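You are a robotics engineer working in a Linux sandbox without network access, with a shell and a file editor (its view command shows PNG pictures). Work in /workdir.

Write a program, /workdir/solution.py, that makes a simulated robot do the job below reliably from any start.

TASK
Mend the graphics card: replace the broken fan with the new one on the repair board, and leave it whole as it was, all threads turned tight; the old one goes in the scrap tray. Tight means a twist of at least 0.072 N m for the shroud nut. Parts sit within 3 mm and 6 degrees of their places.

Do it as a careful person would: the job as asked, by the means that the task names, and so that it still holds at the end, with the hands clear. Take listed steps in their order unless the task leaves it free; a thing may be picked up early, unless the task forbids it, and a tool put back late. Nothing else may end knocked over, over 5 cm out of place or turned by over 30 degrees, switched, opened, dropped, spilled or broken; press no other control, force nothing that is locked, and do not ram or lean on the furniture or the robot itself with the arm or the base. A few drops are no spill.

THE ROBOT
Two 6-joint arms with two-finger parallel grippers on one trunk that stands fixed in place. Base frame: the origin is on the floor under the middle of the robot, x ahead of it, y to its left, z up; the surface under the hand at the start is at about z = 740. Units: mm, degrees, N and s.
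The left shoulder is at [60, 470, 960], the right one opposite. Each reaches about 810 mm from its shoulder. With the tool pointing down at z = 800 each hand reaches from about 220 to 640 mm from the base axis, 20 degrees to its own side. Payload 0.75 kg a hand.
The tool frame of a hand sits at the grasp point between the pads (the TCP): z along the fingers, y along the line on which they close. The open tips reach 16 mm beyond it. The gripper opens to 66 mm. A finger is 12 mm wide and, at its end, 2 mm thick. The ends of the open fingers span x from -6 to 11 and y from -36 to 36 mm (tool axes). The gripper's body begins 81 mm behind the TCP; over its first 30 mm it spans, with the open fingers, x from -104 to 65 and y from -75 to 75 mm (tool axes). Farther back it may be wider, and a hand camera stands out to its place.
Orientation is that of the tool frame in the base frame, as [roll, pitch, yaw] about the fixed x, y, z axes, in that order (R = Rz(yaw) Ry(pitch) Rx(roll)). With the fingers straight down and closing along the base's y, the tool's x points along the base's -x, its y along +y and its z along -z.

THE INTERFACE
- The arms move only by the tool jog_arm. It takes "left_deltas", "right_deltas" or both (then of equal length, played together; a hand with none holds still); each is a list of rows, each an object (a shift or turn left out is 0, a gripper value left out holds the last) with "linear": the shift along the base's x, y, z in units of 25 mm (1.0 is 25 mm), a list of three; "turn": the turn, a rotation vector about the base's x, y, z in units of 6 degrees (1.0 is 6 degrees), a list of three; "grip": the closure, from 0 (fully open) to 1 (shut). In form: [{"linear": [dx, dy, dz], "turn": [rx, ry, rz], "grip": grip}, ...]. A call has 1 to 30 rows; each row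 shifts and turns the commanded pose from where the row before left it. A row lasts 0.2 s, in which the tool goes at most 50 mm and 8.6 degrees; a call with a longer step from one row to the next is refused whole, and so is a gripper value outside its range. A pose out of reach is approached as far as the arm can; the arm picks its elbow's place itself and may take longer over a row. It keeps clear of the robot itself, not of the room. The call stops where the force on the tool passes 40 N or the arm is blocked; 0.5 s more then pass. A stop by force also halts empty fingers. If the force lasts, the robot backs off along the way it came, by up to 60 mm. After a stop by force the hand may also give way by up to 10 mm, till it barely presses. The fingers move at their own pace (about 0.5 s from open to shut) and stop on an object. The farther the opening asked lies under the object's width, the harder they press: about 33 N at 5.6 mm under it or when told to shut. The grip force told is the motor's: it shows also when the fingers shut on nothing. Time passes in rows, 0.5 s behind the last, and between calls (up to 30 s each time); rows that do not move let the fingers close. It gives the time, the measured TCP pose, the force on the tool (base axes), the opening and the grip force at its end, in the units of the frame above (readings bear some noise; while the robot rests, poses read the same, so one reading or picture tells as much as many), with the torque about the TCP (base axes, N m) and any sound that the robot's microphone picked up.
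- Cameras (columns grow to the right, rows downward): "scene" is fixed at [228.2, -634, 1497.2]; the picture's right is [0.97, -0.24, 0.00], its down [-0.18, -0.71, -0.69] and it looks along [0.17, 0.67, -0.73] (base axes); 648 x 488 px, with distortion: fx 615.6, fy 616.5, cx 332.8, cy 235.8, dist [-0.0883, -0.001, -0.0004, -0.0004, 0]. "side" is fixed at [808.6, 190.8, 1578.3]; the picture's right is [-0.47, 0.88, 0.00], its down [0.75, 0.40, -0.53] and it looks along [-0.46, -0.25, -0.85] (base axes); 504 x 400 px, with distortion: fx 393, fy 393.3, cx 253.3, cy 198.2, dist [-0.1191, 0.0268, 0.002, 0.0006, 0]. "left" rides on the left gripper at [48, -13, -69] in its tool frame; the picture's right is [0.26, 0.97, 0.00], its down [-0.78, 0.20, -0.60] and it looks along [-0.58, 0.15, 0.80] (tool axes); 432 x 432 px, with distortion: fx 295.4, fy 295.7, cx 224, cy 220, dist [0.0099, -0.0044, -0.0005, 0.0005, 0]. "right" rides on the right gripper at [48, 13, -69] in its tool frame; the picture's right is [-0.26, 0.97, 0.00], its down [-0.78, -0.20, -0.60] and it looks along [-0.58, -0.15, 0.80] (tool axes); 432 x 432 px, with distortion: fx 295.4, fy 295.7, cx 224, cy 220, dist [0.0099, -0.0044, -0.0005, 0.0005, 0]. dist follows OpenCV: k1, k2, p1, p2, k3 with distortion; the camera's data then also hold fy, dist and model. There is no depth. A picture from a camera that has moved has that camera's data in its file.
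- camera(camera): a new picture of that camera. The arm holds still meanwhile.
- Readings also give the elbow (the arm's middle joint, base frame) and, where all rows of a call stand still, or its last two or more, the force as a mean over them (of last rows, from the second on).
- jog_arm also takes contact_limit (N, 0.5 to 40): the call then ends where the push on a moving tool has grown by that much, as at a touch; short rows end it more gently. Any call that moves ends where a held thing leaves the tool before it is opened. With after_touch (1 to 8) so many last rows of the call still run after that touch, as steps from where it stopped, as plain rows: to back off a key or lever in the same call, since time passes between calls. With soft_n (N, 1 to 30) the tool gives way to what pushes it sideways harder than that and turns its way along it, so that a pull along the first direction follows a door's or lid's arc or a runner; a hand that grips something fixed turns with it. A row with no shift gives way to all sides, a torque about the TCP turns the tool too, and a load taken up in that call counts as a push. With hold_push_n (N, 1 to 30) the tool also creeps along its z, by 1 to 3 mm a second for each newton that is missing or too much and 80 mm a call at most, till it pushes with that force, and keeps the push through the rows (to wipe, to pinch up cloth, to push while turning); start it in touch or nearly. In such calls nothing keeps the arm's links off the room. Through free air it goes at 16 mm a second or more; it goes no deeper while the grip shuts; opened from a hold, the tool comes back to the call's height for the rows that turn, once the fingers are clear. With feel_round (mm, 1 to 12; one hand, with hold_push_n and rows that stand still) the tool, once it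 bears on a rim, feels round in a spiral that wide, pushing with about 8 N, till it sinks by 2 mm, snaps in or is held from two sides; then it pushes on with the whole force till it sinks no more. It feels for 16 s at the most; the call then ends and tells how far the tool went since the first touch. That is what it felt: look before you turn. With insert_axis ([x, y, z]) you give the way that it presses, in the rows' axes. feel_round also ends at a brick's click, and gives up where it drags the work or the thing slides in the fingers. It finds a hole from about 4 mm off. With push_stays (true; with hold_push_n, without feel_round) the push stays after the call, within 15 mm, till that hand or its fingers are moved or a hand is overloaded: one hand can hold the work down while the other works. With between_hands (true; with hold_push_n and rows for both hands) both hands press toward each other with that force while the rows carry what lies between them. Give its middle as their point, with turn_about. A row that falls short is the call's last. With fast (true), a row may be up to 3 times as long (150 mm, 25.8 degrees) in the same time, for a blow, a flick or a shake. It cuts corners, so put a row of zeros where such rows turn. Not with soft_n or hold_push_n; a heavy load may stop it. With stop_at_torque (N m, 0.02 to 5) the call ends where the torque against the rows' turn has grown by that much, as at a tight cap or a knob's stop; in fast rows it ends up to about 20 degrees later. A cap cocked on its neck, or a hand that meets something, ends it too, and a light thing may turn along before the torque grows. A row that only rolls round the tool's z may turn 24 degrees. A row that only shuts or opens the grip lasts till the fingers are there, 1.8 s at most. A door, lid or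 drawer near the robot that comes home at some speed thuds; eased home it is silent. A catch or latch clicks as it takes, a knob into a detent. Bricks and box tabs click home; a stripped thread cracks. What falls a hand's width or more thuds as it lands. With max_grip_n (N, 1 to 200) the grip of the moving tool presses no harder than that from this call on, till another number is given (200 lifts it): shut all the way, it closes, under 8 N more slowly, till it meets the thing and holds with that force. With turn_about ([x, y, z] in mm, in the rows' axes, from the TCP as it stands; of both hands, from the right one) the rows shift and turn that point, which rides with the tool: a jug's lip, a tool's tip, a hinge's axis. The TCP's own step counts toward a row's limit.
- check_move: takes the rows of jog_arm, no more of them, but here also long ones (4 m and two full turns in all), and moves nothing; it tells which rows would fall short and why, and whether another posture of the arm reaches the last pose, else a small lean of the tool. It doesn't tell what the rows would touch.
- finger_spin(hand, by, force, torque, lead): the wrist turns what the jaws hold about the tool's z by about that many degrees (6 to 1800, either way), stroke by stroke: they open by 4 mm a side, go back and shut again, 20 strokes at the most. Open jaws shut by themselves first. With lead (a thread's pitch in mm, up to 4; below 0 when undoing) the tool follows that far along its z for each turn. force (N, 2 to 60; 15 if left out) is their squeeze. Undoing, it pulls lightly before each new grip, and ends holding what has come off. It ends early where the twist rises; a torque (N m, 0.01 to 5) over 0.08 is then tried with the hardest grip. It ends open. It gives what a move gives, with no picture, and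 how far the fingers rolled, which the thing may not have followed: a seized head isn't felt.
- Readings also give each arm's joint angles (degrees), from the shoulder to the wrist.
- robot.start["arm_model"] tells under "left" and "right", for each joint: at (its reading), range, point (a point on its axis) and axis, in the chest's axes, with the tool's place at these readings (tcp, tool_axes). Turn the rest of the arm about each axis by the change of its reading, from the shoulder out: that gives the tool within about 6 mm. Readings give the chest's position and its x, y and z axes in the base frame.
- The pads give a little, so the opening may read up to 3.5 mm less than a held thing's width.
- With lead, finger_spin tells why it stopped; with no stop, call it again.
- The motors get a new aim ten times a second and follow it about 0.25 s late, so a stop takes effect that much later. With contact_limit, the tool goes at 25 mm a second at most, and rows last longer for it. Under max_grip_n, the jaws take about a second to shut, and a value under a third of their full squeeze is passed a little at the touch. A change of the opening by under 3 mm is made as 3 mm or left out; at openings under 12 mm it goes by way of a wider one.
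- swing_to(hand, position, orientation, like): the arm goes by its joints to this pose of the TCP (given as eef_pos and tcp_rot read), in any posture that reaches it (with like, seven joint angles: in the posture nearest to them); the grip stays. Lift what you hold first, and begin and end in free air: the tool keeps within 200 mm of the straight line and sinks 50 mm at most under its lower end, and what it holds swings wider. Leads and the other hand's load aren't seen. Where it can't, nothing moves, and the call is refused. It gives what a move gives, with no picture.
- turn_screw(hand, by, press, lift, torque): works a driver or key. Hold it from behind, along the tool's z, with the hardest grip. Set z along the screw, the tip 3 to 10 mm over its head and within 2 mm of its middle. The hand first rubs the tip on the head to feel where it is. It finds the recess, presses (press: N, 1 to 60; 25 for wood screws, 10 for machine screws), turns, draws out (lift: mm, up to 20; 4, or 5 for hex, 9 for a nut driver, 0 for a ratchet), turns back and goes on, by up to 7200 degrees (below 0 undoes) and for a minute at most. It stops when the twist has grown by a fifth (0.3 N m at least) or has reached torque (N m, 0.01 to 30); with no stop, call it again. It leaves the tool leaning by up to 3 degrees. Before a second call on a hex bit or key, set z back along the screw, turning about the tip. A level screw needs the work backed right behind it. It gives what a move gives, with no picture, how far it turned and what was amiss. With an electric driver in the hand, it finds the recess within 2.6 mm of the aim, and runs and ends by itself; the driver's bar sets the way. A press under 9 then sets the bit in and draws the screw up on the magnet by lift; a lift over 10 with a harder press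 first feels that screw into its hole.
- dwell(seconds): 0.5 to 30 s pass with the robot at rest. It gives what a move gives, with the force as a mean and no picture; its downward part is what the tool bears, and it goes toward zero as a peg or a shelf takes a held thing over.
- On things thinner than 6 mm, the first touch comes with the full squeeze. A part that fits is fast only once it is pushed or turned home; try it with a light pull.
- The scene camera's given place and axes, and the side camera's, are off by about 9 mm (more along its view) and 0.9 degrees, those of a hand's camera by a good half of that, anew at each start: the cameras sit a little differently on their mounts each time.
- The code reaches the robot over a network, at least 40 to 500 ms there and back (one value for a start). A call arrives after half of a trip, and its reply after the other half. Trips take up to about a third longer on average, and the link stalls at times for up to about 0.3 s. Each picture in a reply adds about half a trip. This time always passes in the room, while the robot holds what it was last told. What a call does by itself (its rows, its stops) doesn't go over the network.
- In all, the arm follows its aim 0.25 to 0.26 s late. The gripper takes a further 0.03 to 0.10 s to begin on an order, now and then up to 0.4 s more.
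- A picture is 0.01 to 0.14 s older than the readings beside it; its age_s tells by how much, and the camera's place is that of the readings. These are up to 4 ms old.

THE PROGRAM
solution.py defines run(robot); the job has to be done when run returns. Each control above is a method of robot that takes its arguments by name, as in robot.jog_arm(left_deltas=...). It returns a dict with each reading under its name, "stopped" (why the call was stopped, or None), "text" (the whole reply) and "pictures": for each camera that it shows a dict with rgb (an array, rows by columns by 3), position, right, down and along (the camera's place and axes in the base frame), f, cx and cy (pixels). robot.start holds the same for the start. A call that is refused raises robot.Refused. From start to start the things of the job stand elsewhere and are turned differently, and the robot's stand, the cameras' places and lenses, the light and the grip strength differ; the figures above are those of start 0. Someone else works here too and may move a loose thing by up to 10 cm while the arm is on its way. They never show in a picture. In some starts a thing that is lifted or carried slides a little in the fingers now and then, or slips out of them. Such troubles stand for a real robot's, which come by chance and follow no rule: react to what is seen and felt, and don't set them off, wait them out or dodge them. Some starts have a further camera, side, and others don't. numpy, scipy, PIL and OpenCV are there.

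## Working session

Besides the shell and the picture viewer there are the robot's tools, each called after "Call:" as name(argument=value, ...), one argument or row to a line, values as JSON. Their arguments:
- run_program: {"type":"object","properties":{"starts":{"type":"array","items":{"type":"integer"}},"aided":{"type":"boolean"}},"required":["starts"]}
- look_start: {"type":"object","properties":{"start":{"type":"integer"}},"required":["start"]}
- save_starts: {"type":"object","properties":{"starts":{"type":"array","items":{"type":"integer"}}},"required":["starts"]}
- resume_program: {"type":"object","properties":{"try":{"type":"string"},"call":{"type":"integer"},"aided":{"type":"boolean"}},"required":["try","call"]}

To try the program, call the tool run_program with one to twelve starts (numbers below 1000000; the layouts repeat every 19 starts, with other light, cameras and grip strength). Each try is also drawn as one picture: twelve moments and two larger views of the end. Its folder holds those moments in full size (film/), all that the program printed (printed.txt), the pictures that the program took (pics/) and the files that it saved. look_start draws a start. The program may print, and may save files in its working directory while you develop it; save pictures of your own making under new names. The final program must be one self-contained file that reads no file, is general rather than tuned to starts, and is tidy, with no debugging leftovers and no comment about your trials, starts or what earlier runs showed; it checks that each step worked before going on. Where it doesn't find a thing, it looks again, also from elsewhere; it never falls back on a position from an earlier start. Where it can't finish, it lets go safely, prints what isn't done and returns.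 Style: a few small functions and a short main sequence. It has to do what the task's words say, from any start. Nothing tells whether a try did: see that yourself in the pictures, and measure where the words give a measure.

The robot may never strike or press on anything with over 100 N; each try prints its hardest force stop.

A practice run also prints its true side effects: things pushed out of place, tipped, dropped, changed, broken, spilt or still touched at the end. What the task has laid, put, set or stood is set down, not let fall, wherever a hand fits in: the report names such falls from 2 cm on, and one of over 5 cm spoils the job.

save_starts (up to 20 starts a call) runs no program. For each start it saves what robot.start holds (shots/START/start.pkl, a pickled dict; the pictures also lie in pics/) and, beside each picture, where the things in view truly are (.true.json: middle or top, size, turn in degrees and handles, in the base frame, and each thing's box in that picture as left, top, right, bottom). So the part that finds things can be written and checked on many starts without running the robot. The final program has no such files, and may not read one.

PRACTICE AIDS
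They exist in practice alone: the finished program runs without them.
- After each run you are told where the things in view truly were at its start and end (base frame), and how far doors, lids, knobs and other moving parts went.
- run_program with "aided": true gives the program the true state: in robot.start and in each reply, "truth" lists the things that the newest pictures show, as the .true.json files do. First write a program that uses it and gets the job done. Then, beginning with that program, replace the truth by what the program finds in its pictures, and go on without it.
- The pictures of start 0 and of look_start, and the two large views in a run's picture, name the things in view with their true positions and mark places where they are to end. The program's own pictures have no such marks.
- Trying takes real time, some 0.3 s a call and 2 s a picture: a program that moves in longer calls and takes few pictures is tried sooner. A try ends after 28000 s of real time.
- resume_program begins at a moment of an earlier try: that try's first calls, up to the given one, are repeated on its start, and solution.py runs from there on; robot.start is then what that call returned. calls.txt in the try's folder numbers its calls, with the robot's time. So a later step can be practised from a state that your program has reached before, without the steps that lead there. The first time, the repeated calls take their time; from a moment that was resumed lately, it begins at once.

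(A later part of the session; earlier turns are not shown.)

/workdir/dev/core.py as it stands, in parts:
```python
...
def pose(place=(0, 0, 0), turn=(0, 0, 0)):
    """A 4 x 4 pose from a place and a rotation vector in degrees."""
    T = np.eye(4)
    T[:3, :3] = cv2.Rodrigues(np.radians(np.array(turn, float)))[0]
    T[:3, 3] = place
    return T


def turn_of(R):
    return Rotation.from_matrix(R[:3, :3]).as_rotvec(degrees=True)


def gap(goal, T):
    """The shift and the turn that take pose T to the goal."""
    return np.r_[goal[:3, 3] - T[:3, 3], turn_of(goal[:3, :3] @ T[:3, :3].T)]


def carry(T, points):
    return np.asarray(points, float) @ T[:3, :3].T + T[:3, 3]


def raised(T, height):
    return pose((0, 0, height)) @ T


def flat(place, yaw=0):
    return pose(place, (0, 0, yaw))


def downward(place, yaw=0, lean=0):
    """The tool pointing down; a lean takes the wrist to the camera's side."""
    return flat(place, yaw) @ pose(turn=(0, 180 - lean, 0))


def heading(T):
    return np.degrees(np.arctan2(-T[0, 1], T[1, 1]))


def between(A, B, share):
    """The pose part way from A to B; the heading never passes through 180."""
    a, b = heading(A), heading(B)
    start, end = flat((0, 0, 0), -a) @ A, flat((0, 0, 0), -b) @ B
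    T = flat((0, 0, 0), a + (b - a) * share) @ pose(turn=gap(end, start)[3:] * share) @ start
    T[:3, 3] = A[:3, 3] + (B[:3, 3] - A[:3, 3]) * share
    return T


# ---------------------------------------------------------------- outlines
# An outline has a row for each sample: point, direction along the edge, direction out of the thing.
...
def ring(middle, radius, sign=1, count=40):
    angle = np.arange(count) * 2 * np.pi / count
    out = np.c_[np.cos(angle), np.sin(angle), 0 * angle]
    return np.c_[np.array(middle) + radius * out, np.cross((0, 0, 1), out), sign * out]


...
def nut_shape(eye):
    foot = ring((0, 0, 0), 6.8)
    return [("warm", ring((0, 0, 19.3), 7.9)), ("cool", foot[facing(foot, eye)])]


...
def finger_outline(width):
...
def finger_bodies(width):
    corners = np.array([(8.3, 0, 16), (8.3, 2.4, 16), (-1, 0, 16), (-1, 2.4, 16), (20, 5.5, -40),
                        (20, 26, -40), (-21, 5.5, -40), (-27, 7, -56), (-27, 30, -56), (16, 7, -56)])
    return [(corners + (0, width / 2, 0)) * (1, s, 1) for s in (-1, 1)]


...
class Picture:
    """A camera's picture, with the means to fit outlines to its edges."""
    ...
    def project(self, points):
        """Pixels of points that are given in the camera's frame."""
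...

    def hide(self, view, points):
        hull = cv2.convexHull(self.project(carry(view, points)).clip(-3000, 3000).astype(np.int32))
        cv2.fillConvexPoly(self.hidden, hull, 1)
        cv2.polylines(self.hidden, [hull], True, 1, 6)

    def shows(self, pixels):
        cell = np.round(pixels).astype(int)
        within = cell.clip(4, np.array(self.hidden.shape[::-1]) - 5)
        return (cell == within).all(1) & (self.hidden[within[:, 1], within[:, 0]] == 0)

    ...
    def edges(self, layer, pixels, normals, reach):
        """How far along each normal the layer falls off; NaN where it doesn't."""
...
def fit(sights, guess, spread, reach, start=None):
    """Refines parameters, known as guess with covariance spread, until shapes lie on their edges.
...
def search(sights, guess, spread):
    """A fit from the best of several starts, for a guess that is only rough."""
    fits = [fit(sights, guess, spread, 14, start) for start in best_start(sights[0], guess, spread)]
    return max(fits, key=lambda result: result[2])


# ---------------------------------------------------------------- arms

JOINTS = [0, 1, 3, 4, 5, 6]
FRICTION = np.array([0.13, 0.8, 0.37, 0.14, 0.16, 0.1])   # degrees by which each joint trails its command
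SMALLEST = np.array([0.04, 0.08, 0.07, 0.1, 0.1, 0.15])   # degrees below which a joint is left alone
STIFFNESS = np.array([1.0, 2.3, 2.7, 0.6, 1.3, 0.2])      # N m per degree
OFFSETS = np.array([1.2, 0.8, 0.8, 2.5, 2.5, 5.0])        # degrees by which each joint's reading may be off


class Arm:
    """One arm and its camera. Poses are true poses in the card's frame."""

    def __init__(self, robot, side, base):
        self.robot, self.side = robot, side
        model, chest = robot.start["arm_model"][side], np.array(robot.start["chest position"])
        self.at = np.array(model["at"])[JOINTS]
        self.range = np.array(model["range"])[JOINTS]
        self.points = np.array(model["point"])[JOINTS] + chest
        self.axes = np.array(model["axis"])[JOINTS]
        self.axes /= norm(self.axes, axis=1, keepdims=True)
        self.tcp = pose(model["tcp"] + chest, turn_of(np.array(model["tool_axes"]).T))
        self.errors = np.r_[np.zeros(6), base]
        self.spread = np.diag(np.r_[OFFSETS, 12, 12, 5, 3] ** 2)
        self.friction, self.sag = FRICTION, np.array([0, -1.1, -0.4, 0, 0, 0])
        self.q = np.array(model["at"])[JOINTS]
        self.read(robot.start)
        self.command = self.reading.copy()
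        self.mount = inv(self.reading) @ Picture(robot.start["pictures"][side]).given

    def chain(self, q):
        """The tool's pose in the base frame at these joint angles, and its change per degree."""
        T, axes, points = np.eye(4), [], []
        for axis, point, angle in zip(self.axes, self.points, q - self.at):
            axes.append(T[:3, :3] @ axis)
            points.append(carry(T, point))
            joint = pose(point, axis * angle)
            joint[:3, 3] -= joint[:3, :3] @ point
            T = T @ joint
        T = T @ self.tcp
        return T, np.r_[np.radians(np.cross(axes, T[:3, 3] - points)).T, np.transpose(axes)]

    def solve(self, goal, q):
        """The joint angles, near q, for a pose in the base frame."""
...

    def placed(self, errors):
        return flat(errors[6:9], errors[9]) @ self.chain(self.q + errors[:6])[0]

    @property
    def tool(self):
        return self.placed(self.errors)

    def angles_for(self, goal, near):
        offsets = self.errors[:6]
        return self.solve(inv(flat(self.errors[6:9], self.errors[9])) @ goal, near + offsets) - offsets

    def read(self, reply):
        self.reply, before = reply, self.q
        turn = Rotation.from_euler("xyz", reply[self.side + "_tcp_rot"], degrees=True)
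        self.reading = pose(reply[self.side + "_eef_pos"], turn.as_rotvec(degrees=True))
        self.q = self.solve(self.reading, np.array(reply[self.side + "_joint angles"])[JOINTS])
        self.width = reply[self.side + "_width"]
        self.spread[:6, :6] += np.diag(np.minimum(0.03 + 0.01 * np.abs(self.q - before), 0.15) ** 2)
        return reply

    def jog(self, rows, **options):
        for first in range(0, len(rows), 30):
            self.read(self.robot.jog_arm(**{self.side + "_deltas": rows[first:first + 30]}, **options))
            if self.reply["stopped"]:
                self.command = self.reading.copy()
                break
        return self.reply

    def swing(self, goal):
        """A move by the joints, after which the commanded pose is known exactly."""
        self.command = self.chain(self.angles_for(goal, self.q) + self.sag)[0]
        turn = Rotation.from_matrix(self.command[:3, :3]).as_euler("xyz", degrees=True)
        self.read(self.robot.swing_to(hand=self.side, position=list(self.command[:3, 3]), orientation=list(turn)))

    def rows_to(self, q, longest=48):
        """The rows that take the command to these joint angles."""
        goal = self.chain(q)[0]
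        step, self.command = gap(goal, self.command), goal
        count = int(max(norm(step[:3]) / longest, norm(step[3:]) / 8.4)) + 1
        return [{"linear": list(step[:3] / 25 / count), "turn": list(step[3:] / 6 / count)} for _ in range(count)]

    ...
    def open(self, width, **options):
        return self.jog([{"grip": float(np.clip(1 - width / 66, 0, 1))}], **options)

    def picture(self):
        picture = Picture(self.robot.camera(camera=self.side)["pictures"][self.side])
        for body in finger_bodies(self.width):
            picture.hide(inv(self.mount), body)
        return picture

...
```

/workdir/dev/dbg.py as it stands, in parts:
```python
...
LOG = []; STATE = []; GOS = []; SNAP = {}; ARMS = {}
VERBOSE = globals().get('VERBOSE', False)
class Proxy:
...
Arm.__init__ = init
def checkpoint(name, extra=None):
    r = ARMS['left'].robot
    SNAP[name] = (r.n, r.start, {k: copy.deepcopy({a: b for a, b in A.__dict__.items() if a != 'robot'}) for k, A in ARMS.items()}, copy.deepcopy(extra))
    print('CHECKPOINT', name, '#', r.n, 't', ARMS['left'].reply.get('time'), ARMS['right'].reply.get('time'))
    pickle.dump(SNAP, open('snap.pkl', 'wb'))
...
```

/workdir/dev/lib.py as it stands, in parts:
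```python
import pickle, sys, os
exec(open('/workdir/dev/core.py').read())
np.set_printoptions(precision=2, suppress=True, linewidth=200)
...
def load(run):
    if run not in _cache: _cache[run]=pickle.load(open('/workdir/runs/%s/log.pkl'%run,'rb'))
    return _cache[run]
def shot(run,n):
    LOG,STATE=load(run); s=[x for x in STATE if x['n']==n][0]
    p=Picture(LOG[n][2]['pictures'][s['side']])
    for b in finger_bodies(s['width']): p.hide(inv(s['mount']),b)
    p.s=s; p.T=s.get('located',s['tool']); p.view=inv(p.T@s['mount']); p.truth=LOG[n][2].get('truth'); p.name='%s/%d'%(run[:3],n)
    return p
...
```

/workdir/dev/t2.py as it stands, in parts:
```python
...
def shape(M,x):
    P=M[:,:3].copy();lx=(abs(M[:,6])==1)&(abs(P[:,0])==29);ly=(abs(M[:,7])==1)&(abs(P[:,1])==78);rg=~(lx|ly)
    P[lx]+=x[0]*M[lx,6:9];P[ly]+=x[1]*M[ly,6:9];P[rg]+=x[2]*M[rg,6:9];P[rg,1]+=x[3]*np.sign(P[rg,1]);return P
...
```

View /workdir/a.png

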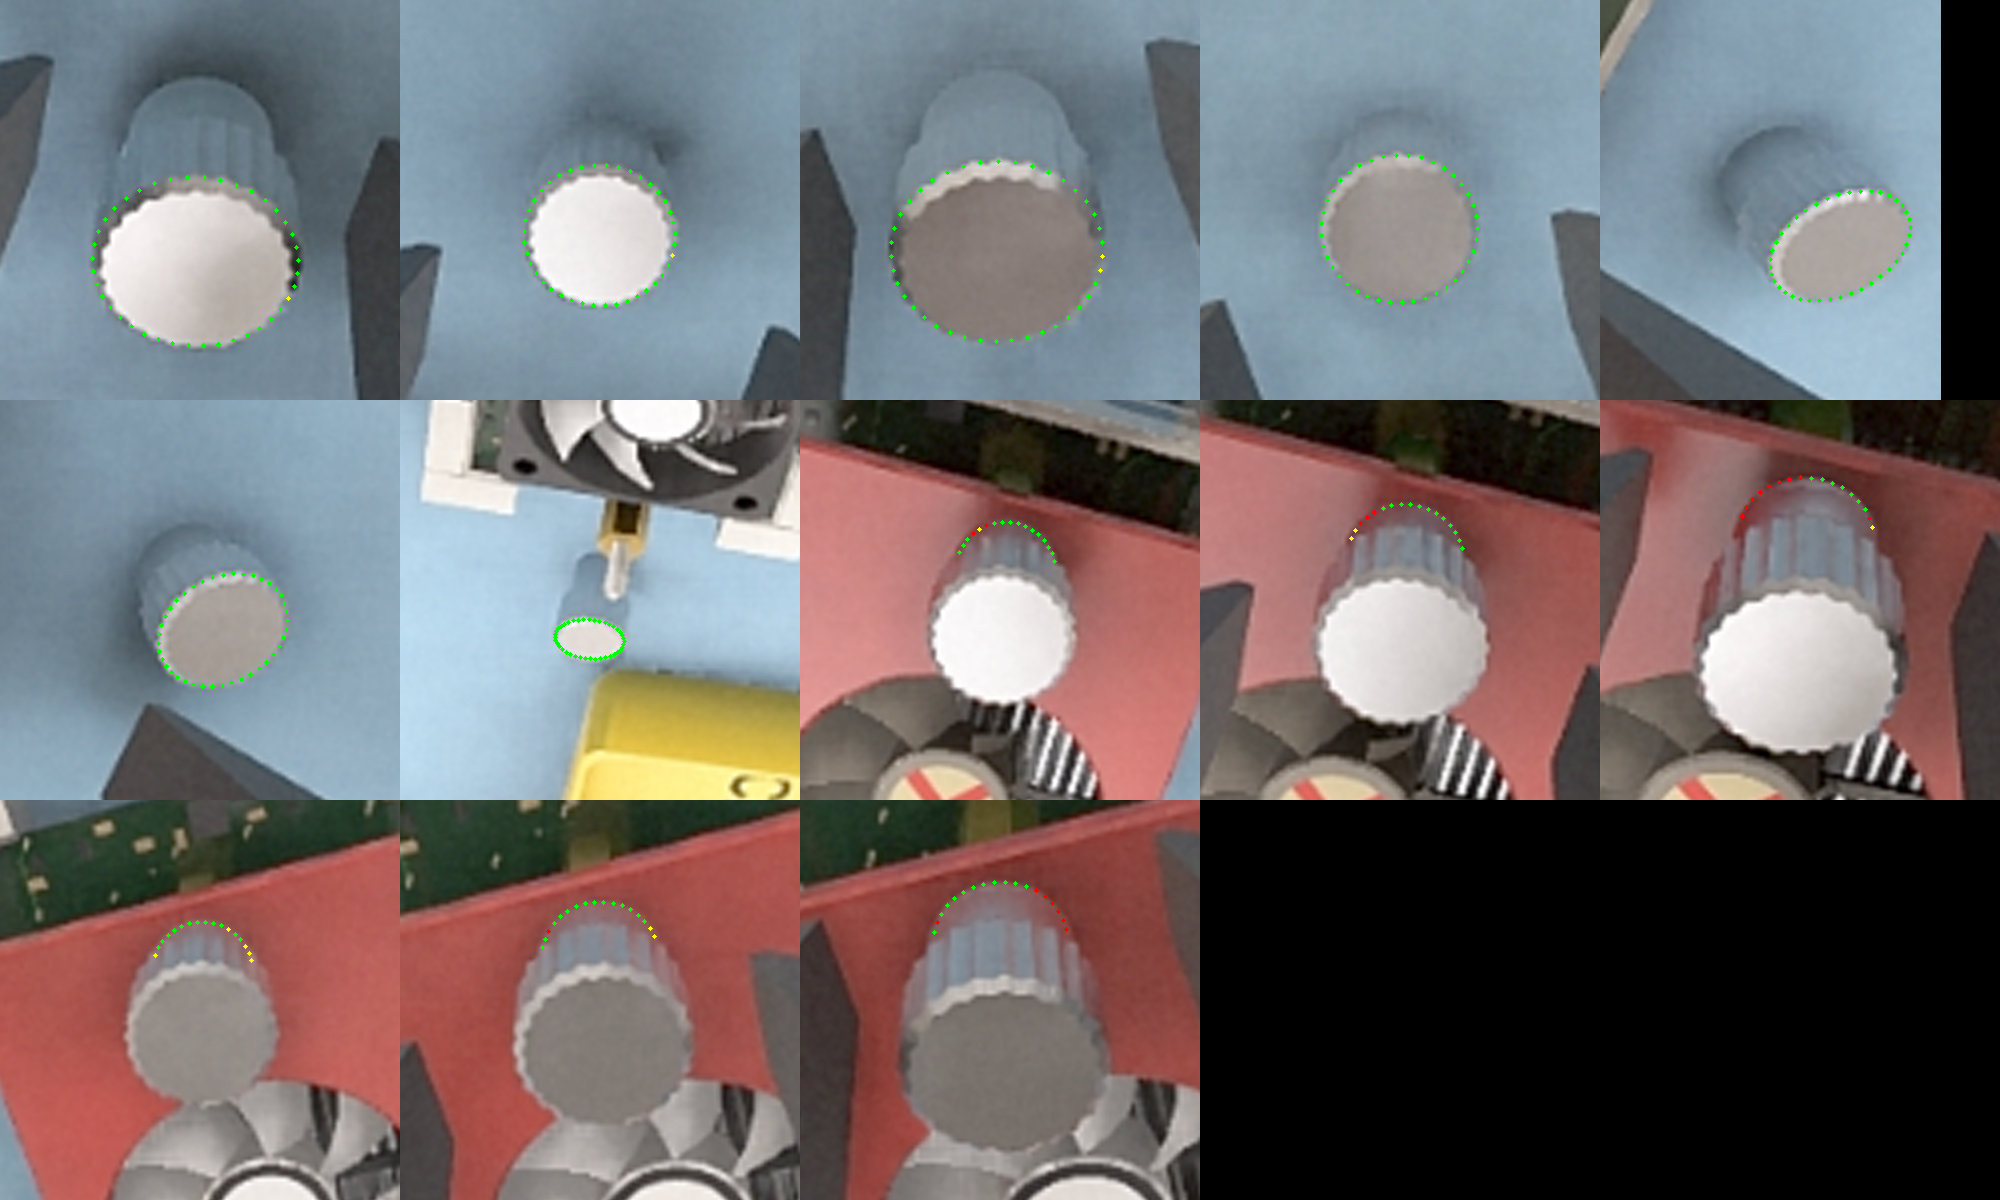

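```bash
cd /workdir && python3 - <<'EOF'
s=open('dev/core.py').read()
s=s.replace("foot = ring((0, 0, 0), 6.8)","foot = ring((0, 0, 0), 6.05)").replace("ring((0, 0, 19.3), 7.9)","ring((0, 0, 19.4), 7.9)")
a=s.index("def between("); b=s.index("# ---------------------------------------------------------------- outlines")
s=s[:a]+'''def wrapped(angle, period=360):
    return (angle + period / 2) % period - period / 2


def tilt(T):
    return np.degrees(np.arccos(np.clip(T[2, 2], -1, 1)))


def between(A, B, turn, share):
    """The pose part way from A to B, on a way that changes the heading by turn."""
    end = flat((0, 0, 0), -turn) @ B
    T = flat((0, 0, 0), turn * share) @ pose(turn=gap(end, A)[3:] * share) @ A
    T[:3, 3] = A[:3, 3] + (B[:3, 3] - A[:3, 3]) * share
    return T


'''+s[b:]
s=s.replace('''    def hide(self, view, points):
        hull = cv2.convexHull(self.project(carry(view, points)).clip(-3000, 3000).astype(np.int32))
        cv2.fillConvexPoly(self.hidden, hull, 1)
        cv2.polylines(self.hidden, [hull], True, 1, 6)
''','''    def hide(self, view, body, windows=()):
        """Leaves out what lies behind a convex body, but for the windows in it."""
        cover = np.zeros_like(self.hidden)
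        for points, value in [(body, 1)] + [(window, 0) for window in windows]:
            hull = cv2.convexHull(self.project(carry(view, points)).clip(-3000, 3000).astype(np.int32))
            cv2.fillConvexPoly(cover, hull, value)
            cv2.polylines(cover, [hull], True, 1, 6)
        self.hidden |= cover
''')
a=s.index("# ---------------------------------------------------------------- arms")
s=s[:a]+'''# ---------------------------------------------------------------- things

class Thing:
    """A part or the tray. Its frame lies under its middle; its pose is given in the card's frame."""

    def __init__(self, name, shape, size, symmetry=360, depth=0, windows=()):
        self.name, self.shape, self.size, self.windows = name, shape, np.array(size), windows
        self.symmetry = symmetry   # the least turn after which it is the same again
        self.depth = depth         # how far above its foot the fingertips take it
        self.pose = None

    @property
    def corners(self):
        return np.array([(x, y, z) for x in (-0.5, 0.5) for y in (-0.5, 0.5) for z in (0, 1)]) * self.size

    def refit(self, picture, view, start, spread):
        """Its pose near start, and the share of its outline that the picture shows there."""
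        sights = [(picture, lambda x: view @ start @ pose(x[:3], x[3:]), self.shape)]
        guess, spread = np.zeros(6), np.diag(spread) ** 2
        results = [fit(sights, guess, spread, 5)]
        if results[0][3] < 0.85:
            results.append(search(sights, guess, spread))
        x, _, hits, share = results[-1] if results[-1][2] > 1.15 * results[0][2] else results[0]
        return start @ pose(x[:3], x[3:]), share * min(1, hits / 20)

    def spot(self, picture, view, level=0):
        """Poses at a level, likeliest first, at which its outline follows the picture's edges."""
        ys, xs = np.mgrid[-420:420, -240:280]
        pixels = picture.project(carry(view, np.c_[xs.ravel(), ys.ravel(), np.full(xs.size, level + self.size[2])]))
        yaws = np.arange(0, self.symmetry, 250 / self.size.max())
        scores = np.zeros((len(yaws),) + xs.shape, np.float32)
        for layer, outline in self.shape(np.array([0, 0, 1e4])):
            plan = cv2.remap(picture.layers[layer], pixels.astype(np.float32).reshape(*xs.shape, 2), None, 1)
            slope = np.array(np.gradient(cv2.GaussianBlur(plan, (0, 0), 1.3))[::-1])
            slope *= picture.shows(pixels).reshape(xs.shape) / (norm(slope, axis=0) + 3)
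            for score, yaw in zip(scores, yaws):
                turned = flat((0, 0, 0), yaw)
                columns, rows, _ = np.round(carry(turned, outline[:, :3]) + 85).astype(int).T
                for part, out in zip(slope, carry(turned, outline[:, 6:]).T):
                    kernel = np.zeros((171, 171), np.float32)
                    np.add.at(kernel, (rows, columns), -out)
                    score += cv2.filter2D(part, -1, kernel, borderType=cv2.BORDER_CONSTANT)
        best = scores.max(0)
        for _ in range(4):
            cell = np.unravel_index(best.argmax(), best.shape)
            yield flat((xs[cell], ys[cell], level), wrapped(yaws[scores[:, cell[0], cell[1]].argmax()], self.symmetry))
            best[np.hypot(xs - xs[cell], ys - ys[cell]) < self.size[0] / 2] = 0


'''+s[a:]
open('dev/core.py','w').write(s)
EOF
cat > /tmp/t.py <<'EOF'
exec(open('/workdir/dev/lib.py').read())
import time
sh=Thing('shroud',shroud_shape,(58,156,13),180); fan=Thing('fan',fan_shape,(50,50,12),90); nut=Thing('nut',nut_shape,(16,16,20),1); tray=Thing('tray',tray_shape,(110,130,25),180)
def test(p,view,th,level,truth):
    t=time.time(); out=[]
    for T in th.spot(p,view,level):
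        U,s=th.refit(p,view,T,(4,4,3,.7,.7,4)); out.append('(%.0f %.0f %.0f y%.0f s%.2f)'%(*U[:3,3],turn_of(U)[2],s))
    print(p.name,th.name,truth,' '.join(out),'%.1fs'%(time.time()-t))
import json
for n in (0,1,2,5,6,10,15):
    S=pickle.load(open('shots/%d/start.pkl'%n,'rb'))
    for side in ('left','right'):
        p=Picture(S['pictures'][side]); p.name='%d%s'%(n,side[0]); tr=json.load(open('shots/%d/pics/000_%s.true.json'%(n,side)))
        tr=tr if isinstance(tr,list) else tr['things']
        T=pose(S[side+'_eef_pos'],Rotation.from_euler('xyz',S[side+'_tcp_rot'],degrees=True).as_rotvec(degrees=True))
        for b in finger_bodies(66): p.hide(inv(p.given)@T,b)
        view=inv(p.given)@pose((350,0,748))
        f=lambda nm:[np.array(t['centre'][:2])-(350,0) for t in tr if t['name']==nm and 'centre' in t and (nm!='fan' or t['centre'][2]<760)]
        test(p,view,sh,28,f('fan shroud'))
        test(p,view,*((fan,0,f('fan')) if side=='left' else (tray,0,f('scrap tray'))))
for n in (313,328,330,319):
    p=shot('015_start9',n)
    for th in (nut,fan,sh): test(p,p.view,th,0,'')
EOF
python3 /tmp/t.py
```

```text
0l shroud [array([ 93., -28.])] (106 -19 28 y1 s0.52) (-105 210 28 y2 s0.00) (81 -1 28 y5 s0.12) (33 -18 28 y1 s0.33) 5.0s
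0l fan [array([  0., 172.])] (13 176 -5 y1 s1.00) (98 46 -0 y6 s0.27) (73 -59 -0 y29 s0.29) (73 66 -1 y-40 s0.20) 2.5s
0r shroud [array([ 93., -28.])] (88 -23 28 y2 s0.78) (88 -85 29 y-2 s0.34) (167 -257 29 y3 s0.44) (116 -210 28 y-87 s0.17) 4.7s
0r tray [array([ 153., -263.])] (154 -254 1 y2 s0.55) (110 -51 2 y3 s0.47) (150 -190 1 y4 s0.17) (213 -248 3 y7 s0.17) 4.0s
1l shroud [array([ 43., -28.])] (37 -17 27 y1 s0.68) (37 46 26 y5 s0.28) (37 -76 28 y1 s0.67) (13 32 28 y58 s0.18) 4.5s
1l fan [array([-36., 160.])] (-41 170 -5 y-11 s0.92) (30 41 -1 y5 s0.28) (48 -55 0 y-1 s0.30) (47 11 0 y5 s0.22) 2.3s
1r shroud [array([ 43., -28.])] (46 -18 26 y-7 s0.84) (53 43 26 y-7 s0.82) (38 -80 27 y-6 s0.29) (76 27 28 y-62 s0.45) 4.4s
1r tray [array([ 103., -263.])] (71 -253 0 y-7 s0.53) (80 -10 1 y-6 s0.41) (144 -251 1 y82 s0.30) (79 -190 -0 y-7 s0.16) 3.4s
2l shroud [array([  -7., -128.])] (-8 -139 28 y0 s1.00) (-8 -77 28 y0 s0.45) (98 179 28 y-14 s0.00) (126 167 28 y-58 s0.00) 3.8s
2l fan [array([-54., 137.])] (-56 126 -2 y-26 s0.98) (-1 -86 -2 y-0 s0.33) (-5 -118 1 y22 s0.26) (-46 157 0 y-8 s0.23) 1.9s
2r shroud [array([  -7., -128.])] (262 -302 26 y2 s0.48) (71 -377 28 y-2 s0.49) (215 -299 26 y2 s0.16) (123 -342 29 y-2 s0.03) 4.1s
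2r tray [array([  53., -363.])] (39 -353 1 y88 s0.64) (214 -310 3 y-2 s0.40) (123 -356 1 y88 s0.22) (216 -257 2 y-2 s0.37) 4.0s
5l shroud [array([43., 22.])] (24 34 22 y-2 s0.94) (23 97 27 y-2 s0.36) (19 -26 28 y-2 s0.73) (22 70 28 y-2 s0.39) 5.2s
5l fan [array([ 41., 253.])] (26 265 -2 y38 s0.97) (18 90 0 y-1 s0.38) (4 63 0 y-10 s0.26) (42 95 0 y16 s0.35) 2.4s
5r shroud [array([43., 22.])] (47 50 29 y0 s0.65) (-156 -267 28 y2 s0.61) (121 -214 28 y91 s0.34) (81 -148 28 y-88 s0.17) 5.7s
5r tray [array([ 103., -213.])] (119 -185 -1 y1 s1.00) (172 -184 -0 y1 s0.32) (68 20 3 y2 s0.55) (42 -188 -1 y2 s0.25) 4.7s
6l shroud [array([ 43., -78.])] (53 -91 29 y5 s0.69) (50 -29 30 y1 s0.31) (76 -78 29 y56 s0.35) (24 -44 30 y57 s0.20) 5.5s
6l fan [array([ 69., 149.])] (70 138 -2 y-32 s0.90) (66 -76 0 y-5 s0.25) (31 -72 0 y-5 s0.22) (45 -38 1 y1 s0.33) 2.3s
6r shroud [array([ 43., -78.])] (138 -350 28 y86 s0.23) (144 -301 28 y-3 s0.54) (93 -347 27 y86 s0.35) (193 -324 29 y-3 s0.04) 4.9s
6r tray [array([ 103., -313.])] (123 -314 4 y-3 s0.99) (120 -370 3 y-3 s0.33) (180 -319 3 y-7 s0.26) (54 -310 3 y-3 s0.40) 4.0s
10l shroud [array([43., 22.])] (41 14 27 y2 s0.96) (44 -48 26 y2 s0.89) (39 77 25 y3 s0.38) (68 -33 28 y58 s0.45) 5.3s
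10l fan [array([103., 255.])] (91 245 -3 y2 s0.70) (51 -29 1 y7 s0.25) (34 71 1 y2 s0.34) (50 41 0 y21 s0.20) 2.9s
10r shroud [array([43., 22.])] (48 12 22 y-2 s0.95) (49 73 25 y-2 s0.79) (45 -50 25 y-2 s0.40) (47 42 28 y-2 s0.52) 5.3s
10r tray [array([ 103., -213.])] (103 -228 -10 y-2 s0.99) (26 -17 -2 y-2 s0.38) (81 29 -1 y-2 s0.41) (88 -30 -0 y88 s0.32) 4.7s
15l shroud [array([-7., 22.])] (3 3 37 y1 s0.88) (8 -61 29 y5 s0.53) (5 65 29 y-2 s0.38) (31 -47 28 y57 s0.36) 5.4s
15l fan [array([ 29., 263.])] (40 245 -1 y11 s0.88) (16 -41 1 y-4 s0.32) (17 27 -0 y6 s0.23) (1 60 0 y-1 s0.37) 2.5s
15r shroud [array([-7., 22.])] (-11 30 29 y-2 s0.89) (-8 92 28 y-2 s0.71) (-11 -32 28 y-0 s0.42) (-9 58 28 y-2 s0.50) 4.4s
15r tray [array([  53., -213.])] (48 -210 -10 y-2 s0.97) (23 36 0 y-3 s0.34) (-41 -10 -1 y-91 s0.39) (-39 63 0 y88 s0.41) 3.8s
015/313 nut  (-79 35 -4 y0 s0.53) (-1 -129 -0 y0 s0.71) (106 -186 1 y-0 s0.30) (-3 -82 -1 y-0 s0.12) 1.2s
015/313 fan  (-80 34 -0 y-0 s0.99) (16 -60 -1 y-13 s0.28) (36 -41 -1 y-0 s0.27) (4 -28 1 y20 s0.33) 2.2s
015/313 shroud  (90 -2 -1 y-0 s1.00) (90 60 -1 y-0 s0.75) (33 -239 1 y2 s0.41) (88 -240 1 y-1 s0.60) 4.4s
015/328 nut  (-0 129 1 y-0 s0.69) (-81 40 -0 y0 s0.64) (-1 -96 -0 y-0 s0.41) (-4 -131 1 y0 s0.68) 1.1s
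015/328 fan  (20 216 1 y17 s0.97) (-84 33 0 y-0 s0.69) (30 -74 -0 y-25 s0.30) (-7 73 0 y-6 s0.42) 2.1s
015/328 shroud  (87 -2 -0 y-0 s1.00) (87 60 0 y-0 s0.62) (86 -64 0 y-0 s0.48) (29 -248 1 y0 s0.49) 4.4s
015/330 nut  (-1 129 1 y-0 s0.68) (30 238 0 y-0 s0.28) (-4 228 0 y0 s0.17) (38 205 -0 y0 s0.25) 1.2s
015/330 fan  (20 216 1 y17 s0.99) (181 159 -0 y10 s0.19) (219 177 0 y9 s0.29) (51 225 -0 y13 s0.20) 2.1s
015/330 shroud  (274 174 1 y-86 s0.06) (229 128 -1 y5 s0.01) (212 173 0 y-81 s0.00) (68 236 1 y-72 s0.09) 4.7s
015/319 nut  (3 129 1 y-0 s0.68) (-76 30 1 y-0 s0.38) (-69 30 1 y-0 s0.39) (-56 12 -0 y0 s0.09) 1.2s
015/319 fan  (23 218 1 y17 s0.97) (-80 33 1 y-0 s0.97) (10 65 -0 y0 s0.28) (23 212 4 y14 s0.79) 2.3s
015/319 shroud  (-12 23 -0 y1 s0.32) (-49 36 -1 y-84 s0.21) (-12 62 2 y2 s0.16) (2 -6 -2 y2 s0.21) 4.8s
```

```bash
cd /workdir && python3 - <<'EOF'
s=open('dev/core.py').read()
a=s.index("class Thing:"); b=s.index("    def spot(self")
s=s[:a]+'''class Thing:
    """A part or the tray. Its frame lies under its middle; its pose is given in the card's frame."""

    def __init__(self, name, shape, size, symmetry, depth=3, sure=0.8, windows=()):
        self.name, self.shape, self.size, self.windows = name, shape, np.array(size), windows
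        self.symmetry = symmetry   # the least turn after which it is the same again
        self.depth = depth         # how far above its foot the fingertips take it
        self.sure = sure           # the share of its outline that has to show where it lies free
        self.pose = None

    @property
    def corners(self):
        return np.array([(x, y, z) for x in (-0.5, 0.5) for y in (-0.5, 0.5) for z in (0, 1)]) * self.size

    def refit(self, picture, view, start, spread):
        """Its pose near start, and the share of its outline that the picture shows there."""
        sights = [(picture, lambda x: view @ start @ pose(x[:3], x[3:]), self.shape)]
        guess, spread = np.zeros(6), np.diag(spread) ** 2
        x, _, hits, share = fit(sights, guess, spread, 5)
        if share < self.sure:
            farther = search(sights, guess, spread)
            if farther[2] > 1.15 * hits:
                x, _, hits, share = farther
        samples = sum(len(outline) for _, outline in self.shape(inv(view @ start)[:3, 3]))
        return start @ pose(x[:3], x[3:]), min(share, 2 * hits / samples)

'''+s[b:]
a=s.index("class Arm:"); b=s.index("    def chain(self, q)")
s=s[:a]+'''class Arm:
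    """One arm and its camera. Poses are true poses in the card's frame."""

    def __init__(self, robot, side):
        self.robot, self.side, self.sign = robot, side, 1 if side == "left" else -1
        self.yaw = -90 * self.sign
        model, chest = robot.start["arm_model"][side], np.array(robot.start["chest position"])
        self.at = np.array(model["at"])[JOINTS]
        self.range = np.array(model["range"])[JOINTS]
        self.points = np.array(model["point"])[JOINTS] + chest
        self.axes = np.array(model["axis"])[JOINTS]
        self.axes /= norm(self.axes, axis=1, keepdims=True)
        self.tcp = pose(model["tcp"] + chest, turn_of(np.array(model["tool_axes"]).T))
        self.errors = np.r_[np.zeros(6), -WORK_AREA, 0]   # joint offsets, then the base's place and yaw
        self.spread = np.diag(np.r_[OFFSETS, 12, 12, 5, 5] ** 2)
        self.friction, self.sag = FRICTION, np.array([0, -1.1, -0.4, 0, 0, 0])
        self.q = self.at
        self.read(robot.start)
        self.command = self.reading.copy()
        self.mount = inv(self.reading) @ Picture(robot.start["pictures"][side]).given
        self.load = self.grasp = None

'''+s[b:]
s=s.replace('''OFFSETS = np.array''','''WORK_AREA = np.array([360, 0, 748])                       # the middle of what lies before the robot, base frame
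OFFSETS = np.array''')
a=s.index("    def placed(self, errors)"); 
s=s[:a]+'''    def placed(self, errors):
        return flat(errors[6:9], errors[9]) @ self.chain(self.q + errors[:6])[0]

    @property
    def tool(self):
        return self.placed(self.errors)

    @property
    def view(self):
        return inv(self.tool @ self.mount)

    @property
    def rolled(self):
        """The wrist's roll, clockwise as seen from above."""
        return -self.sign * self.q[5]

    def in_base(self, T):
        return inv(flat(self.errors[6:9], self.errors[9])) @ T

    def angles_for(self, goal, near):
        return self.solve(self.in_base(goal), near + self.errors[:6]) - self.errors[:6]

    def stretch(self, goal):
        """The share of its easy reach that a pose takes; poses too near the trunk count as beyond it."""
        T = self.in_base(goal)
        return norm(carry(T, (0, 0, -200)) - self.points[1]) / 584 + (norm(T[:2, 3]) < 240)

    def read(self, reply):
        self.reply, before = reply, self.q
        turn = Rotation.from_euler("xyz", reply[self.side + "_tcp_rot"], degrees=True)
        self.reading = pose(reply[self.side + "_eef_pos"], turn.as_rotvec(degrees=True))
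        self.q = self.solve(self.reading, np.array(reply[self.side + "_joint angles"])[JOINTS])
        self.width = reply[self.side + "_width"]
        self.spread[:6, :6] += np.diag(np.minimum(0.03 + 0.01 * np.abs(self.q - before), 0.15) ** 2)

    def jog(self, rows, **options):
        for first in range(0, len(rows), 30):
            self.read(self.robot.jog_arm(**{self.side + "_deltas": rows[first:first + 30]}, **options))
            if self.reply["stopped"] or "out of reach" in self.reply["text"]:
                self.command = self.reading.copy()
                break

    def swing(self, goal):
        """A move by the joints, after which the commanded pose is known exactly."""
        q = self.angles_for(goal, self.q * (1, 1, 1, 1, 1, 0)) + self.sag
        self.command = self.chain(q)[0]
        turn = Rotation.from_matrix(self.command[:3, :3]).as_euler("xyz", degrees=True)
        self.read(self.robot.swing_to(hand=self.side, position=list(self.command[:3, 3]), orientation=list(turn),
                                      like=list(np.insert(q, 2, 0))))

    def rows_to(self, q, longest=48):
        """The rows that take the command to these joint angles."""
        goal = self.chain(q)[0]
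        step, self.command = gap(goal, self.command), goal
        count = int(max(norm(step[:3]) / longest, norm(step[3:]) / 8.4)) + 1
        return [{"linear": list(step[:3] / 25 / count), "turn": list(step[3:] / 6 / count)} for _ in range(count)]

    def steer(self, goal, step=30, free=True):
        """One straight move, with each joint's command leading it by what its friction takes."""
        start, q, rows = self.tool, self.q, []
        turn = self.rolled - wrapped(self.rolled - heading(goal) + heading(start))
        count = int(max(norm(gap(goal, start)[:3]) / step, abs(turn) / 7.5, norm(goal[:3, 2] - start[:3, 2]) * 10)) + 1
        for i in range(1, count + 1):
            onward = self.angles_for(between(start, goal, turn, i / count), q)
            way = np.clip((onward - q) * count / SMALLEST, -1, 1)
            if i == 1:
                rows += self.rows_to(q + self.sag + 0.7 * way * self.friction)
            q = onward
            rows += self.rows_to(q + self.sag + way * self.friction)
        self.jog(rows)
        if free and not self.reply["stopped"]:
            short = (q - self.q).clip(-1, 1) * (np.abs(way) == 1)
            self.sag += short * (0.7 if count > 3 else 0.35)
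            self.friction = (self.friction + 0.12 * short * way).clip(0.6 * FRICTION, 1.6 * FRICTION)

    def go(self, goal, within, step=30):
        """Steers through free air until the tool is that near its goal."""
        for _ in range(8):
            self.steer(goal, step)
            miss = gap(goal, self.tool)
            if max(norm(miss[:2]), abs(miss[2]) / 2, norm(miss[3:])) < within or self.reply["stopped"]:
                break

    def lean_on(self, force):
        """Leaves the joints where they are, pressing down with this force (pulling, below 0)."""
        torque = np.degrees(self.chain(self.q)[1][2]) / 1000 * -force
        self.jog(self.rows_to(self.q + self.sag + torque / STIFFNESS, 3))

    def roll_to(self, angle, step=23.5, **options):
        turn = angle - self.rolled
        count = int(abs(turn) / step) + 1
        rows = [{"turn": list(self.command[:3, 2] * turn / 6 / count)}] * count
        self.command = self.command @ pose(turn=(0, 0, turn))
        self.jog(rows, **options)

    def open(self, width, **options):
        self.jog([{"grip": float(np.clip(1 - width / 66, 0, 1))}], **options)

    def picture(self):
        picture = Picture(self.robot.camera(camera=self.side)["pictures"][self.side])
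        for body in finger_bodies(self.width):
            picture.hide(inv(self.mount), body)
        return picture

    def calibrate(self):
        """Finds how the camera sits on its mount, from the fingers at two openings."""
        sights, given = [], self.mount
        for width in (38, 66):
            self.open(width)
            outline = finger_outline(self.width)
            picture = Picture(self.robot.camera(camera=self.side)["pictures"][self.side])
            sights.insert(0, (picture, lambda x: inv(given @ pose(x[:3], x[3:])), lambda eye, o=outline: o))
        x, _, hits, share = search(sights, np.zeros(6), np.diag([3.5] * 3 + [0.5] * 3) ** 2)
        self.mount = given @ pose(x[:3], x[3:])
        return share

    def locate(self, picture, marks):
        """Corrects the arm's errors from a picture of things that are fixed in the card's frame."""
        sights = [(picture, lambda x, T=mark.pose: inv(self.placed(x) @ self.mount) @ T, mark.shape) for mark in marks]
        self.spread[6:, 6:] += np.diag([0.3, 0.3, 0.1, 0.15]) ** 2
        result = fit(sights, self.errors, self.spread, 7)
        if result[3] < 0.6:
            result = max(result, search(sights, self.errors, self.spread), key=lambda r: r[2])
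        if result[2] > 30 and result[3] > 0.5:
            self.errors, self.spread = result[:2]
            return True
        return False

    def look(self, marks=()):
        """Corrects, from a new picture, the load's pose in the hand and the arm's errors."""
        picture = self.picture()
        if self.load:
            grasp, share = self.load.refit(picture, inv(self.mount), self.grasp, (0.7, 1.5, 1.5, 3, 1, 1.5))
            if share > 0.6 * self.load.sure:
                self.grasp = grasp
            picture.hide(inv(self.mount) @ self.grasp, self.load.corners, self.load.windows)
        return bool(marks) and self.locate(picture, marks)

    def bring(self, goal, within, step=30):
        """Takes the load to a pose."""
        self.go(goal @ inv(self.grasp), within, step)

    def grip(self, thing, lean=0):
        """The tool's pose in the frame of a thing that it holds."""
        return downward((0, 0, thing.depth + 8.3 * np.sin(np.radians(lean))), self.yaw, lean) @ pose((0, 0, -16))
'''
open('dev/core.py','w').write(s)

d=open('dev/dbg.py').read()
a=d.index("def checkpoint(")
d=d[:a]+'''THINGS = {}
_tinit = Thing.__init__
def tinit(s, *a, **k):
    _tinit(s, *a, **k); THINGS[s.name] = s
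Thing.__init__ = tinit
def checkpoint(name, extra=None):
    r = ARMS['left'].robot
    arms = {k: copy.deepcopy({a: (b.name if a == 'load' and b else b) for a, b in A.__dict__.items() if a != 'robot'}) for k, A in ARMS.items()}
    SNAP[name] = (r.n, r.start, arms, copy.deepcopy(extra), {k: copy.deepcopy(t.pose) for k, t in THINGS.items()})
    print('CHECKPOINT', name, '#', r.n, 't', r.last.get('time'))
    pickle.dump(SNAP, open('snap.pkl', 'wb'))
def restore(robot, run, name):
    n, start, arms, extra, *more = pickle.load(open('/workdir/runs/%s/snap.pkl' % run, 'rb'))[name]
    robot.n = n; robot.start = start; LOG[0] = ('start', {}, start); LOG.extend([('old', {}, {})] * n)
    for k, d in arms.items():
        A = ARMS.get(k) or Arm(robot, k); A.__dict__.update(d); A.robot = robot
        if A.load: A.load = THINGS[A.load]
    for k, T in (more[0] if more else {}).items(): THINGS[k].pose = T
    return ARMS['left'], ARMS['right'], extra
def tr(name):
    name = {'new fan': 'fan', 'good fan': 'fan', 'shroud': 'fan shroud', 'old fan': 'broken fan'}.get(name, 'shroud nut' if 'nut' in name else name)
    return [(*[int(v) for v in t['centre']], int(t['yaw']), t['tilt']) for t in ARMS['left'].robot.last.get('truth', []) if t['name'] == name and 'centre' in t]
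def six(T): return np.r_[T[:3, 3], turn_of(T)]
def st(A, tag, name=None):
    name = name or (A.load.name if A.load else '')
    print(tag, '#', A.robot.n, 'load' if A.load else 'tool', six(A.tool @ A.grasp) if A.load else A.tool[:3, 3], 'roll %.1f' % A.rolled, 'w', A.width, 'F', A.reply[A.side + '_ft_force'], A.reply[A.side + '_wrist_torque'][2], tr(name))
_go = Arm.go
def go(s, goal, *a, **k):
    n = s.robot.n; r = _go(s, goal, *a, **k)
    if VERBOSE or s.robot.n - n > 5: print('  go', s.side, goal[:3, 3], a, 'calls', s.robot.n - n, 'miss', gap(goal, s.tool), '#', s.robot.n)
    GOS.append((s.robot.n - n, a, k, gap(goal, s.tool))); return r
Arm.go = go
_pic = Arm.picture
def pic(s, *a, **k):
    p = _pic(s, *a, **k); p.n = s.robot.n
    cv2.imwrite('n%03d.png' % p.n, p.rgb[:, :, ::-1])
    STATE.append(dict(n=p.n, side=s.side, q=s.q.copy(), errors=s.errors.copy(), spread=s.spread.copy(), mount=s.mount.copy(), tool=s.tool, width=s.width, load=s.load and s.load.name, grasp=s.grasp, fits=[], things={k: t.pose for k, t in THINGS.items()})); return p
Arm.picture = pic
_fit = fit
LASTFIT = []
def fit(*a, **k):
    r = _fit(*a, **k); LASTFIT.append(r[2:]); return r
_loc = Arm.locate
def loc(s, p, marks, *a, **k):
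    T = s.tool; LASTFIT.clear(); r = _loc(s, p, marks, *a, **k)
    print('  locate', s.side, '#', s.robot.n, r, '%d %.2f' % max(LASTFIT), len(LASTFIT), 'jump', gap(s.tool, T)); STATE[-1]['located'] = s.tool; STATE[-1]['marks'] = [m.name for m in marks]; return r
Arm.locate = loc
_refit = Thing.refit
def refit(s, p, view, start, spread, *a, **k):
    T, share = _refit(s, p, view, start, spread, *a, **k)
    print('  refit', s.name, '#', getattr(p, 'n', 0), '%.2f' % share, 'by', six(inv(start) @ T), *(() if any(A.load is s for A in ARMS.values()) else ('at', T[:3, 3])))
    if STATE: STATE[-1]['fits'].append((s.name, view @ T, share))
    return T, share
Thing.refit = refit
_run = run
def run(robot):
    t = time.time(); c = time.process_time()
    try: _run(Proxy(robot))
    except Exception: print(traceback.format_exc())
    print('real %.0f cpu %.1f' % (time.time() - t, time.process_time() - c))
    pickle.dump((LOG, STATE), open('log.pkl', 'wb')); pickle.dump(GOS, open('gos.pkl', 'wb'))
'''
open('dev/dbg.py','w').write(d)
EOF
cat > dev/exp3.py <<'EOF'

def things():
    W=[ring((0,y,12),22)[:,:3] for y in (-31,31)]
    return (Thing('card',card_shape,(82,190,49),360),Thing('shroud',shroud_shape,(58,156,13),180,windows=W),Thing('good fan',fan_shape,(50,50,12),90),Thing('new fan',fan_shape,(50,50,12),90),
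        Thing('nut a',nut_shape,(16,16,20),1,6,0.58),Thing('nut b',nut_shape,(16,16,20),1,6,0.58))
def pick(A,th):
    A.open(min(66,th.size[0]+12))
    for h,w,step in ((70,3,30),(25,1.5,10),(0,1,5)):
        A.go(raised(th.pose@A.grip(th),h),w,step)
        th.pose,s=th.refit(A.picture(),A.view,th.pose,(3,3,1.5,.5,.5,3))
    A.open(0,max_grip_n=20)
    A.load,A.grasp=th,inv(A.tool)@th.pose; st(A,'grip')
    A.look()
    A.bring(raised(th.pose,15),3,4); A.look(); st(A,'lifted')
    A.bring(raised(th.pose,57),3,10); A.look()
def seat(A,goal,rise,marks):
    A.bring(raised(goal,max(57-goal[2,3],rise+6)),2); A.look(marks); st(A,'over')
    for k in range(4):
        A.bring(raised(goal,rise+4),1.2,5); A.look(marks)
        A.bring(raised(goal,rise+2),0.5,2); st(A,'hover')
        A.steer(raised(goal,-3)@inv(A.grasp),1.5,False); st(A,'down'); A.look(marks); st(A,'seen')
        if (A.tool@A.grasp)[2,3]<goal[2,3]+1.5: return True
def leave(A,marks):
    th=A.load; th.pose=A.tool@A.grasp; A.lean_on(0); A.open(min(66,th.size[0]+12)); A.load=None
    A.go(raised(A.tool,30),3,6); p=A.picture(); th.pose,s=th.refit(p,A.view,th.pose,(1.5,1.5,1.5,2,2,2)); st(A,'left',th.name)
    A.go(raised(A.tool,30),3,10)
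def run(robot):
    card,shroud,good,new,na,nb=things()
    L,R,_=restore(robot,'015_start9','seen')
    card.pose=np.eye(4); good.pose=flat((0,-31,26)); new.pose=flat((19.5,216,0),17); shroud.pose=flat((90,-1,0)); na.pose=flat((2,129,0)); nb.pose=flat((0,-131,0))
    A=L
    pick(A,new); checkpoint('fan held')
    if not seat(A,flat((0,31,26)),5.5,[card,good]): return
    leave(A,[card,good]); checkpoint('fan in')
    pick(A,shroud); checkpoint('shroud held')
    if not seat(A,flat((0,0,28)),10.5,[card,good,new]): return
    leave(A,[card]); shroud.pose=flat((0,0,28)); checkpoint('shroud on')
    pick(A,na); checkpoint('nut held')
    seat(A,flat((0,69,46)),3.5,[shroud]); checkpoint('nut on')
EOF
cat dev/core.py dev/exp3.py dev/dbg.py > solution.py; python3 -c "import solution"
```

```text
(no output)
```

Call:
resume_program(
  try="015_start9",
  call=330,
  aided=true,
)

```text
start 9: the program ran to its end; ended at 675 s after 109 calls; force stops 0; side effects: gpu nut0 is still touched; picture: runs/016_start9/film.png
truly, at the start (base frame, mm): fan shroud middle [343.0, 22.0, 783.0], turned -90.0 degrees; fan middle [365.0, 238.0, 754.0], turned -73.0 degrees; fan middle [343.0, -9.0, 780.0], turned -90.0 degrees; shroud nut middle [343.0, 91.0, 799.0], turned -90.0 degrees; shroud nut middle [343.0, -47.0, 799.0], turned -90.0 degrees; broken fan middle [343.0, 53.0, 780.0], turned -90.0 degrees; scrap tray top [403.0, -213.0, 752.0], turned -90.0 degrees; scrap tray middle [403.0, -213.0, 760.0], turned -90.0 degrees; graphics card middle [339.0, 23.0, 777.0], turned -90.0 degrees; repair board middle [363.0, 22.0, 752.0], turned -90.0 degrees; graphics card leaflet middle [687.0, 28.0, 873.0], turned -81.0 degrees
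truly, at the end (base frame, mm): fan shroud middle [344.0, 21.0, 783.0], turned -90.0 degrees; fan middle [344.0, 52.0, 780.0], turned -90.0 degrees; fan middle [344.0, -10.0, 780.0], turned -90.0 degrees; shroud nut middle [343.0, 91.0, 803.0], turned -134.0 degrees; shroud nut middle [343.0, -110.0, 758.0], turned -61.0 degrees; broken fan middle [263.0, 55.0, 754.0], turned -90.0 degrees; scrap tray top [403.0, -213.0, 752.0], turned -90.0 degrees; graphics card middle [339.0, 23.0, 777.0], turned -90.0 degrees; repair board middle [363.0, 22.0, 752.0], turned -90.0 degrees; scrap tray middle [403.0, -213.0, 760.0], turned -90.0 degrees; graphics card leaflet middle [687.0, 28.0, 873.0], turned -81.0 degrees
344, 21, 782, -90, 0)]
  refit shroud # 404 0.99 by [-0.01 -0.04  0.11 -0.02 -0.05 -0.02]
  locate left # 404 True 85 1.00 1 jump [ 0.2   0.11  0.16  0.05  0.   -0.03]
seen # 404 load [ 0.35 -0.66 27.35 -0.19 -0.02 -0.18] roll 31.9 w 57.4 F [0.7, -0.8, 11.0] -0.03 [(344, 21, 783, -90, 0)]
  refit shroud # 408 0.99 by [0.33 0.33 0.12 0.09 0.2  0.11] at [ 0.68 -0.33 27.46]
left # 408 tool [ 0.92 -1.25 77.76] roll 32.1 w 66.1 F [0.3, -1.0, -5.8] 0.0 [(344, 21, 783, -90, 0)]
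CHECKPOINT shroud on # 409 t 638.3
  refit nut a # 413 0.70 by [-1.61 -0.42  0.5  -0.02 -0.01 -0.  ] at [  0.39 128.58   0.5 ]
  refit nut a # 415 0.69 by [ 0.06  0.81  0.15 -0.03 -0.01 -0.  ] at [  0.45 129.38   0.65]
  refit nut a # 418 0.70 by [-0.17  0.15  0.02 -0.    0.01 -0.  ] at [  0.28 129.53   0.67]
grip # 419 load [  0.28 129.53   0.67  -0.06  -0.01  -0.  ] roll 40.6 w 14.4 F [5.5, -7.1, -0.1] 0.05 [(347, 151, 759, -134, 1), (343, -110, 758, -61, 0)]
  refit nut a # 420 0.56 by [ 1.39 -0.17  0.9   0.02  0.77  0.  ]
  refit nut a # 422 0.55 by [ 0.17 -0.03  0.36 -0.69 -0.01  0.  ]
lifted # 422 load [ -0.09 128.27  18.6   -1.01  -0.31   0.07] roll 39.3 w 14.4 F [6.6, -5.7, -6.0] 0.04 [(345, 150, 776, -134, 2), (343, -110, 758, -61, 0)]
  refit nut a # 424 0.38 by [ 0.18  0.11 -0.32  0.53 -0.05  0.  ]
CHECKPOINT nut held # 424 t None
  refit nut a # 426 0.59 by [ 0.25  0.31  0.01  0.75 -0.32 -0.  ]
  locate left # 426 True 64 1.00 1 jump [ 0.48  0.37  0.13  0.06 -0.01  0.08]
over # 426 load [-1.04 69.86 57.69  1.1  -0.   -0.5 ] roll 35.3 w 14.4 F [-4.7, 7.1, 0.2] -0.03 [(343, 91, 815, -135, 1), (343, -110, 758, -61, 0)]
  refit nut a # 429 0.56 by [-0.04 -0.01 -0.01  0.21 -0.22 -0.  ]
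  locate left # 429 True 64 1.00 1 jump [-0.27 -0.13  0.03 -0.03 -0.01  0.02]
  go left [-0.22 68.51 75.32] (0.5, 2) calls 8 miss [-0.9   1.32 -1.84  0.02  0.16  0.02] # 437
hover # 437 load [ 0.97 67.67 53.34 -0.02 -0.16 -0.02] roll 35.8 w 14.4 F [-3.8, 5.8, -1.4] -0.01 [(345, 89, 811, -135, 1), (343, -110, 758, -61, 0)]
down # 438 load [-0.39 68.82 44.87 -0.2  -0.09  0.04] roll 35.9 w 14.4 F [-0.1, 1.3, 12.4] 0.03 [(343, 91, 803, -134, 0), (343, -110, 758, -61, 0)]
  refit nut a # 439 0.51 by [-0.05  0.22 -0.06  1.17  0.11  0.  ]
  locate left # 439 True 62 1.00 1 jump [-0.42  0.36  0.04  0.04  0.02  0.06]
seen # 439 load [-0.87 69.43 44.86  1.01  0.05  0.11] roll 35.9 w 14.4 F [-0.1, 1.3, 12.4] 0.03 [(343, 91, 803, -134, 0), (343, -110, 758, -61, 0)]
CHECKPOINT nut on # 439 t None
real 175 cpu 5.0
```

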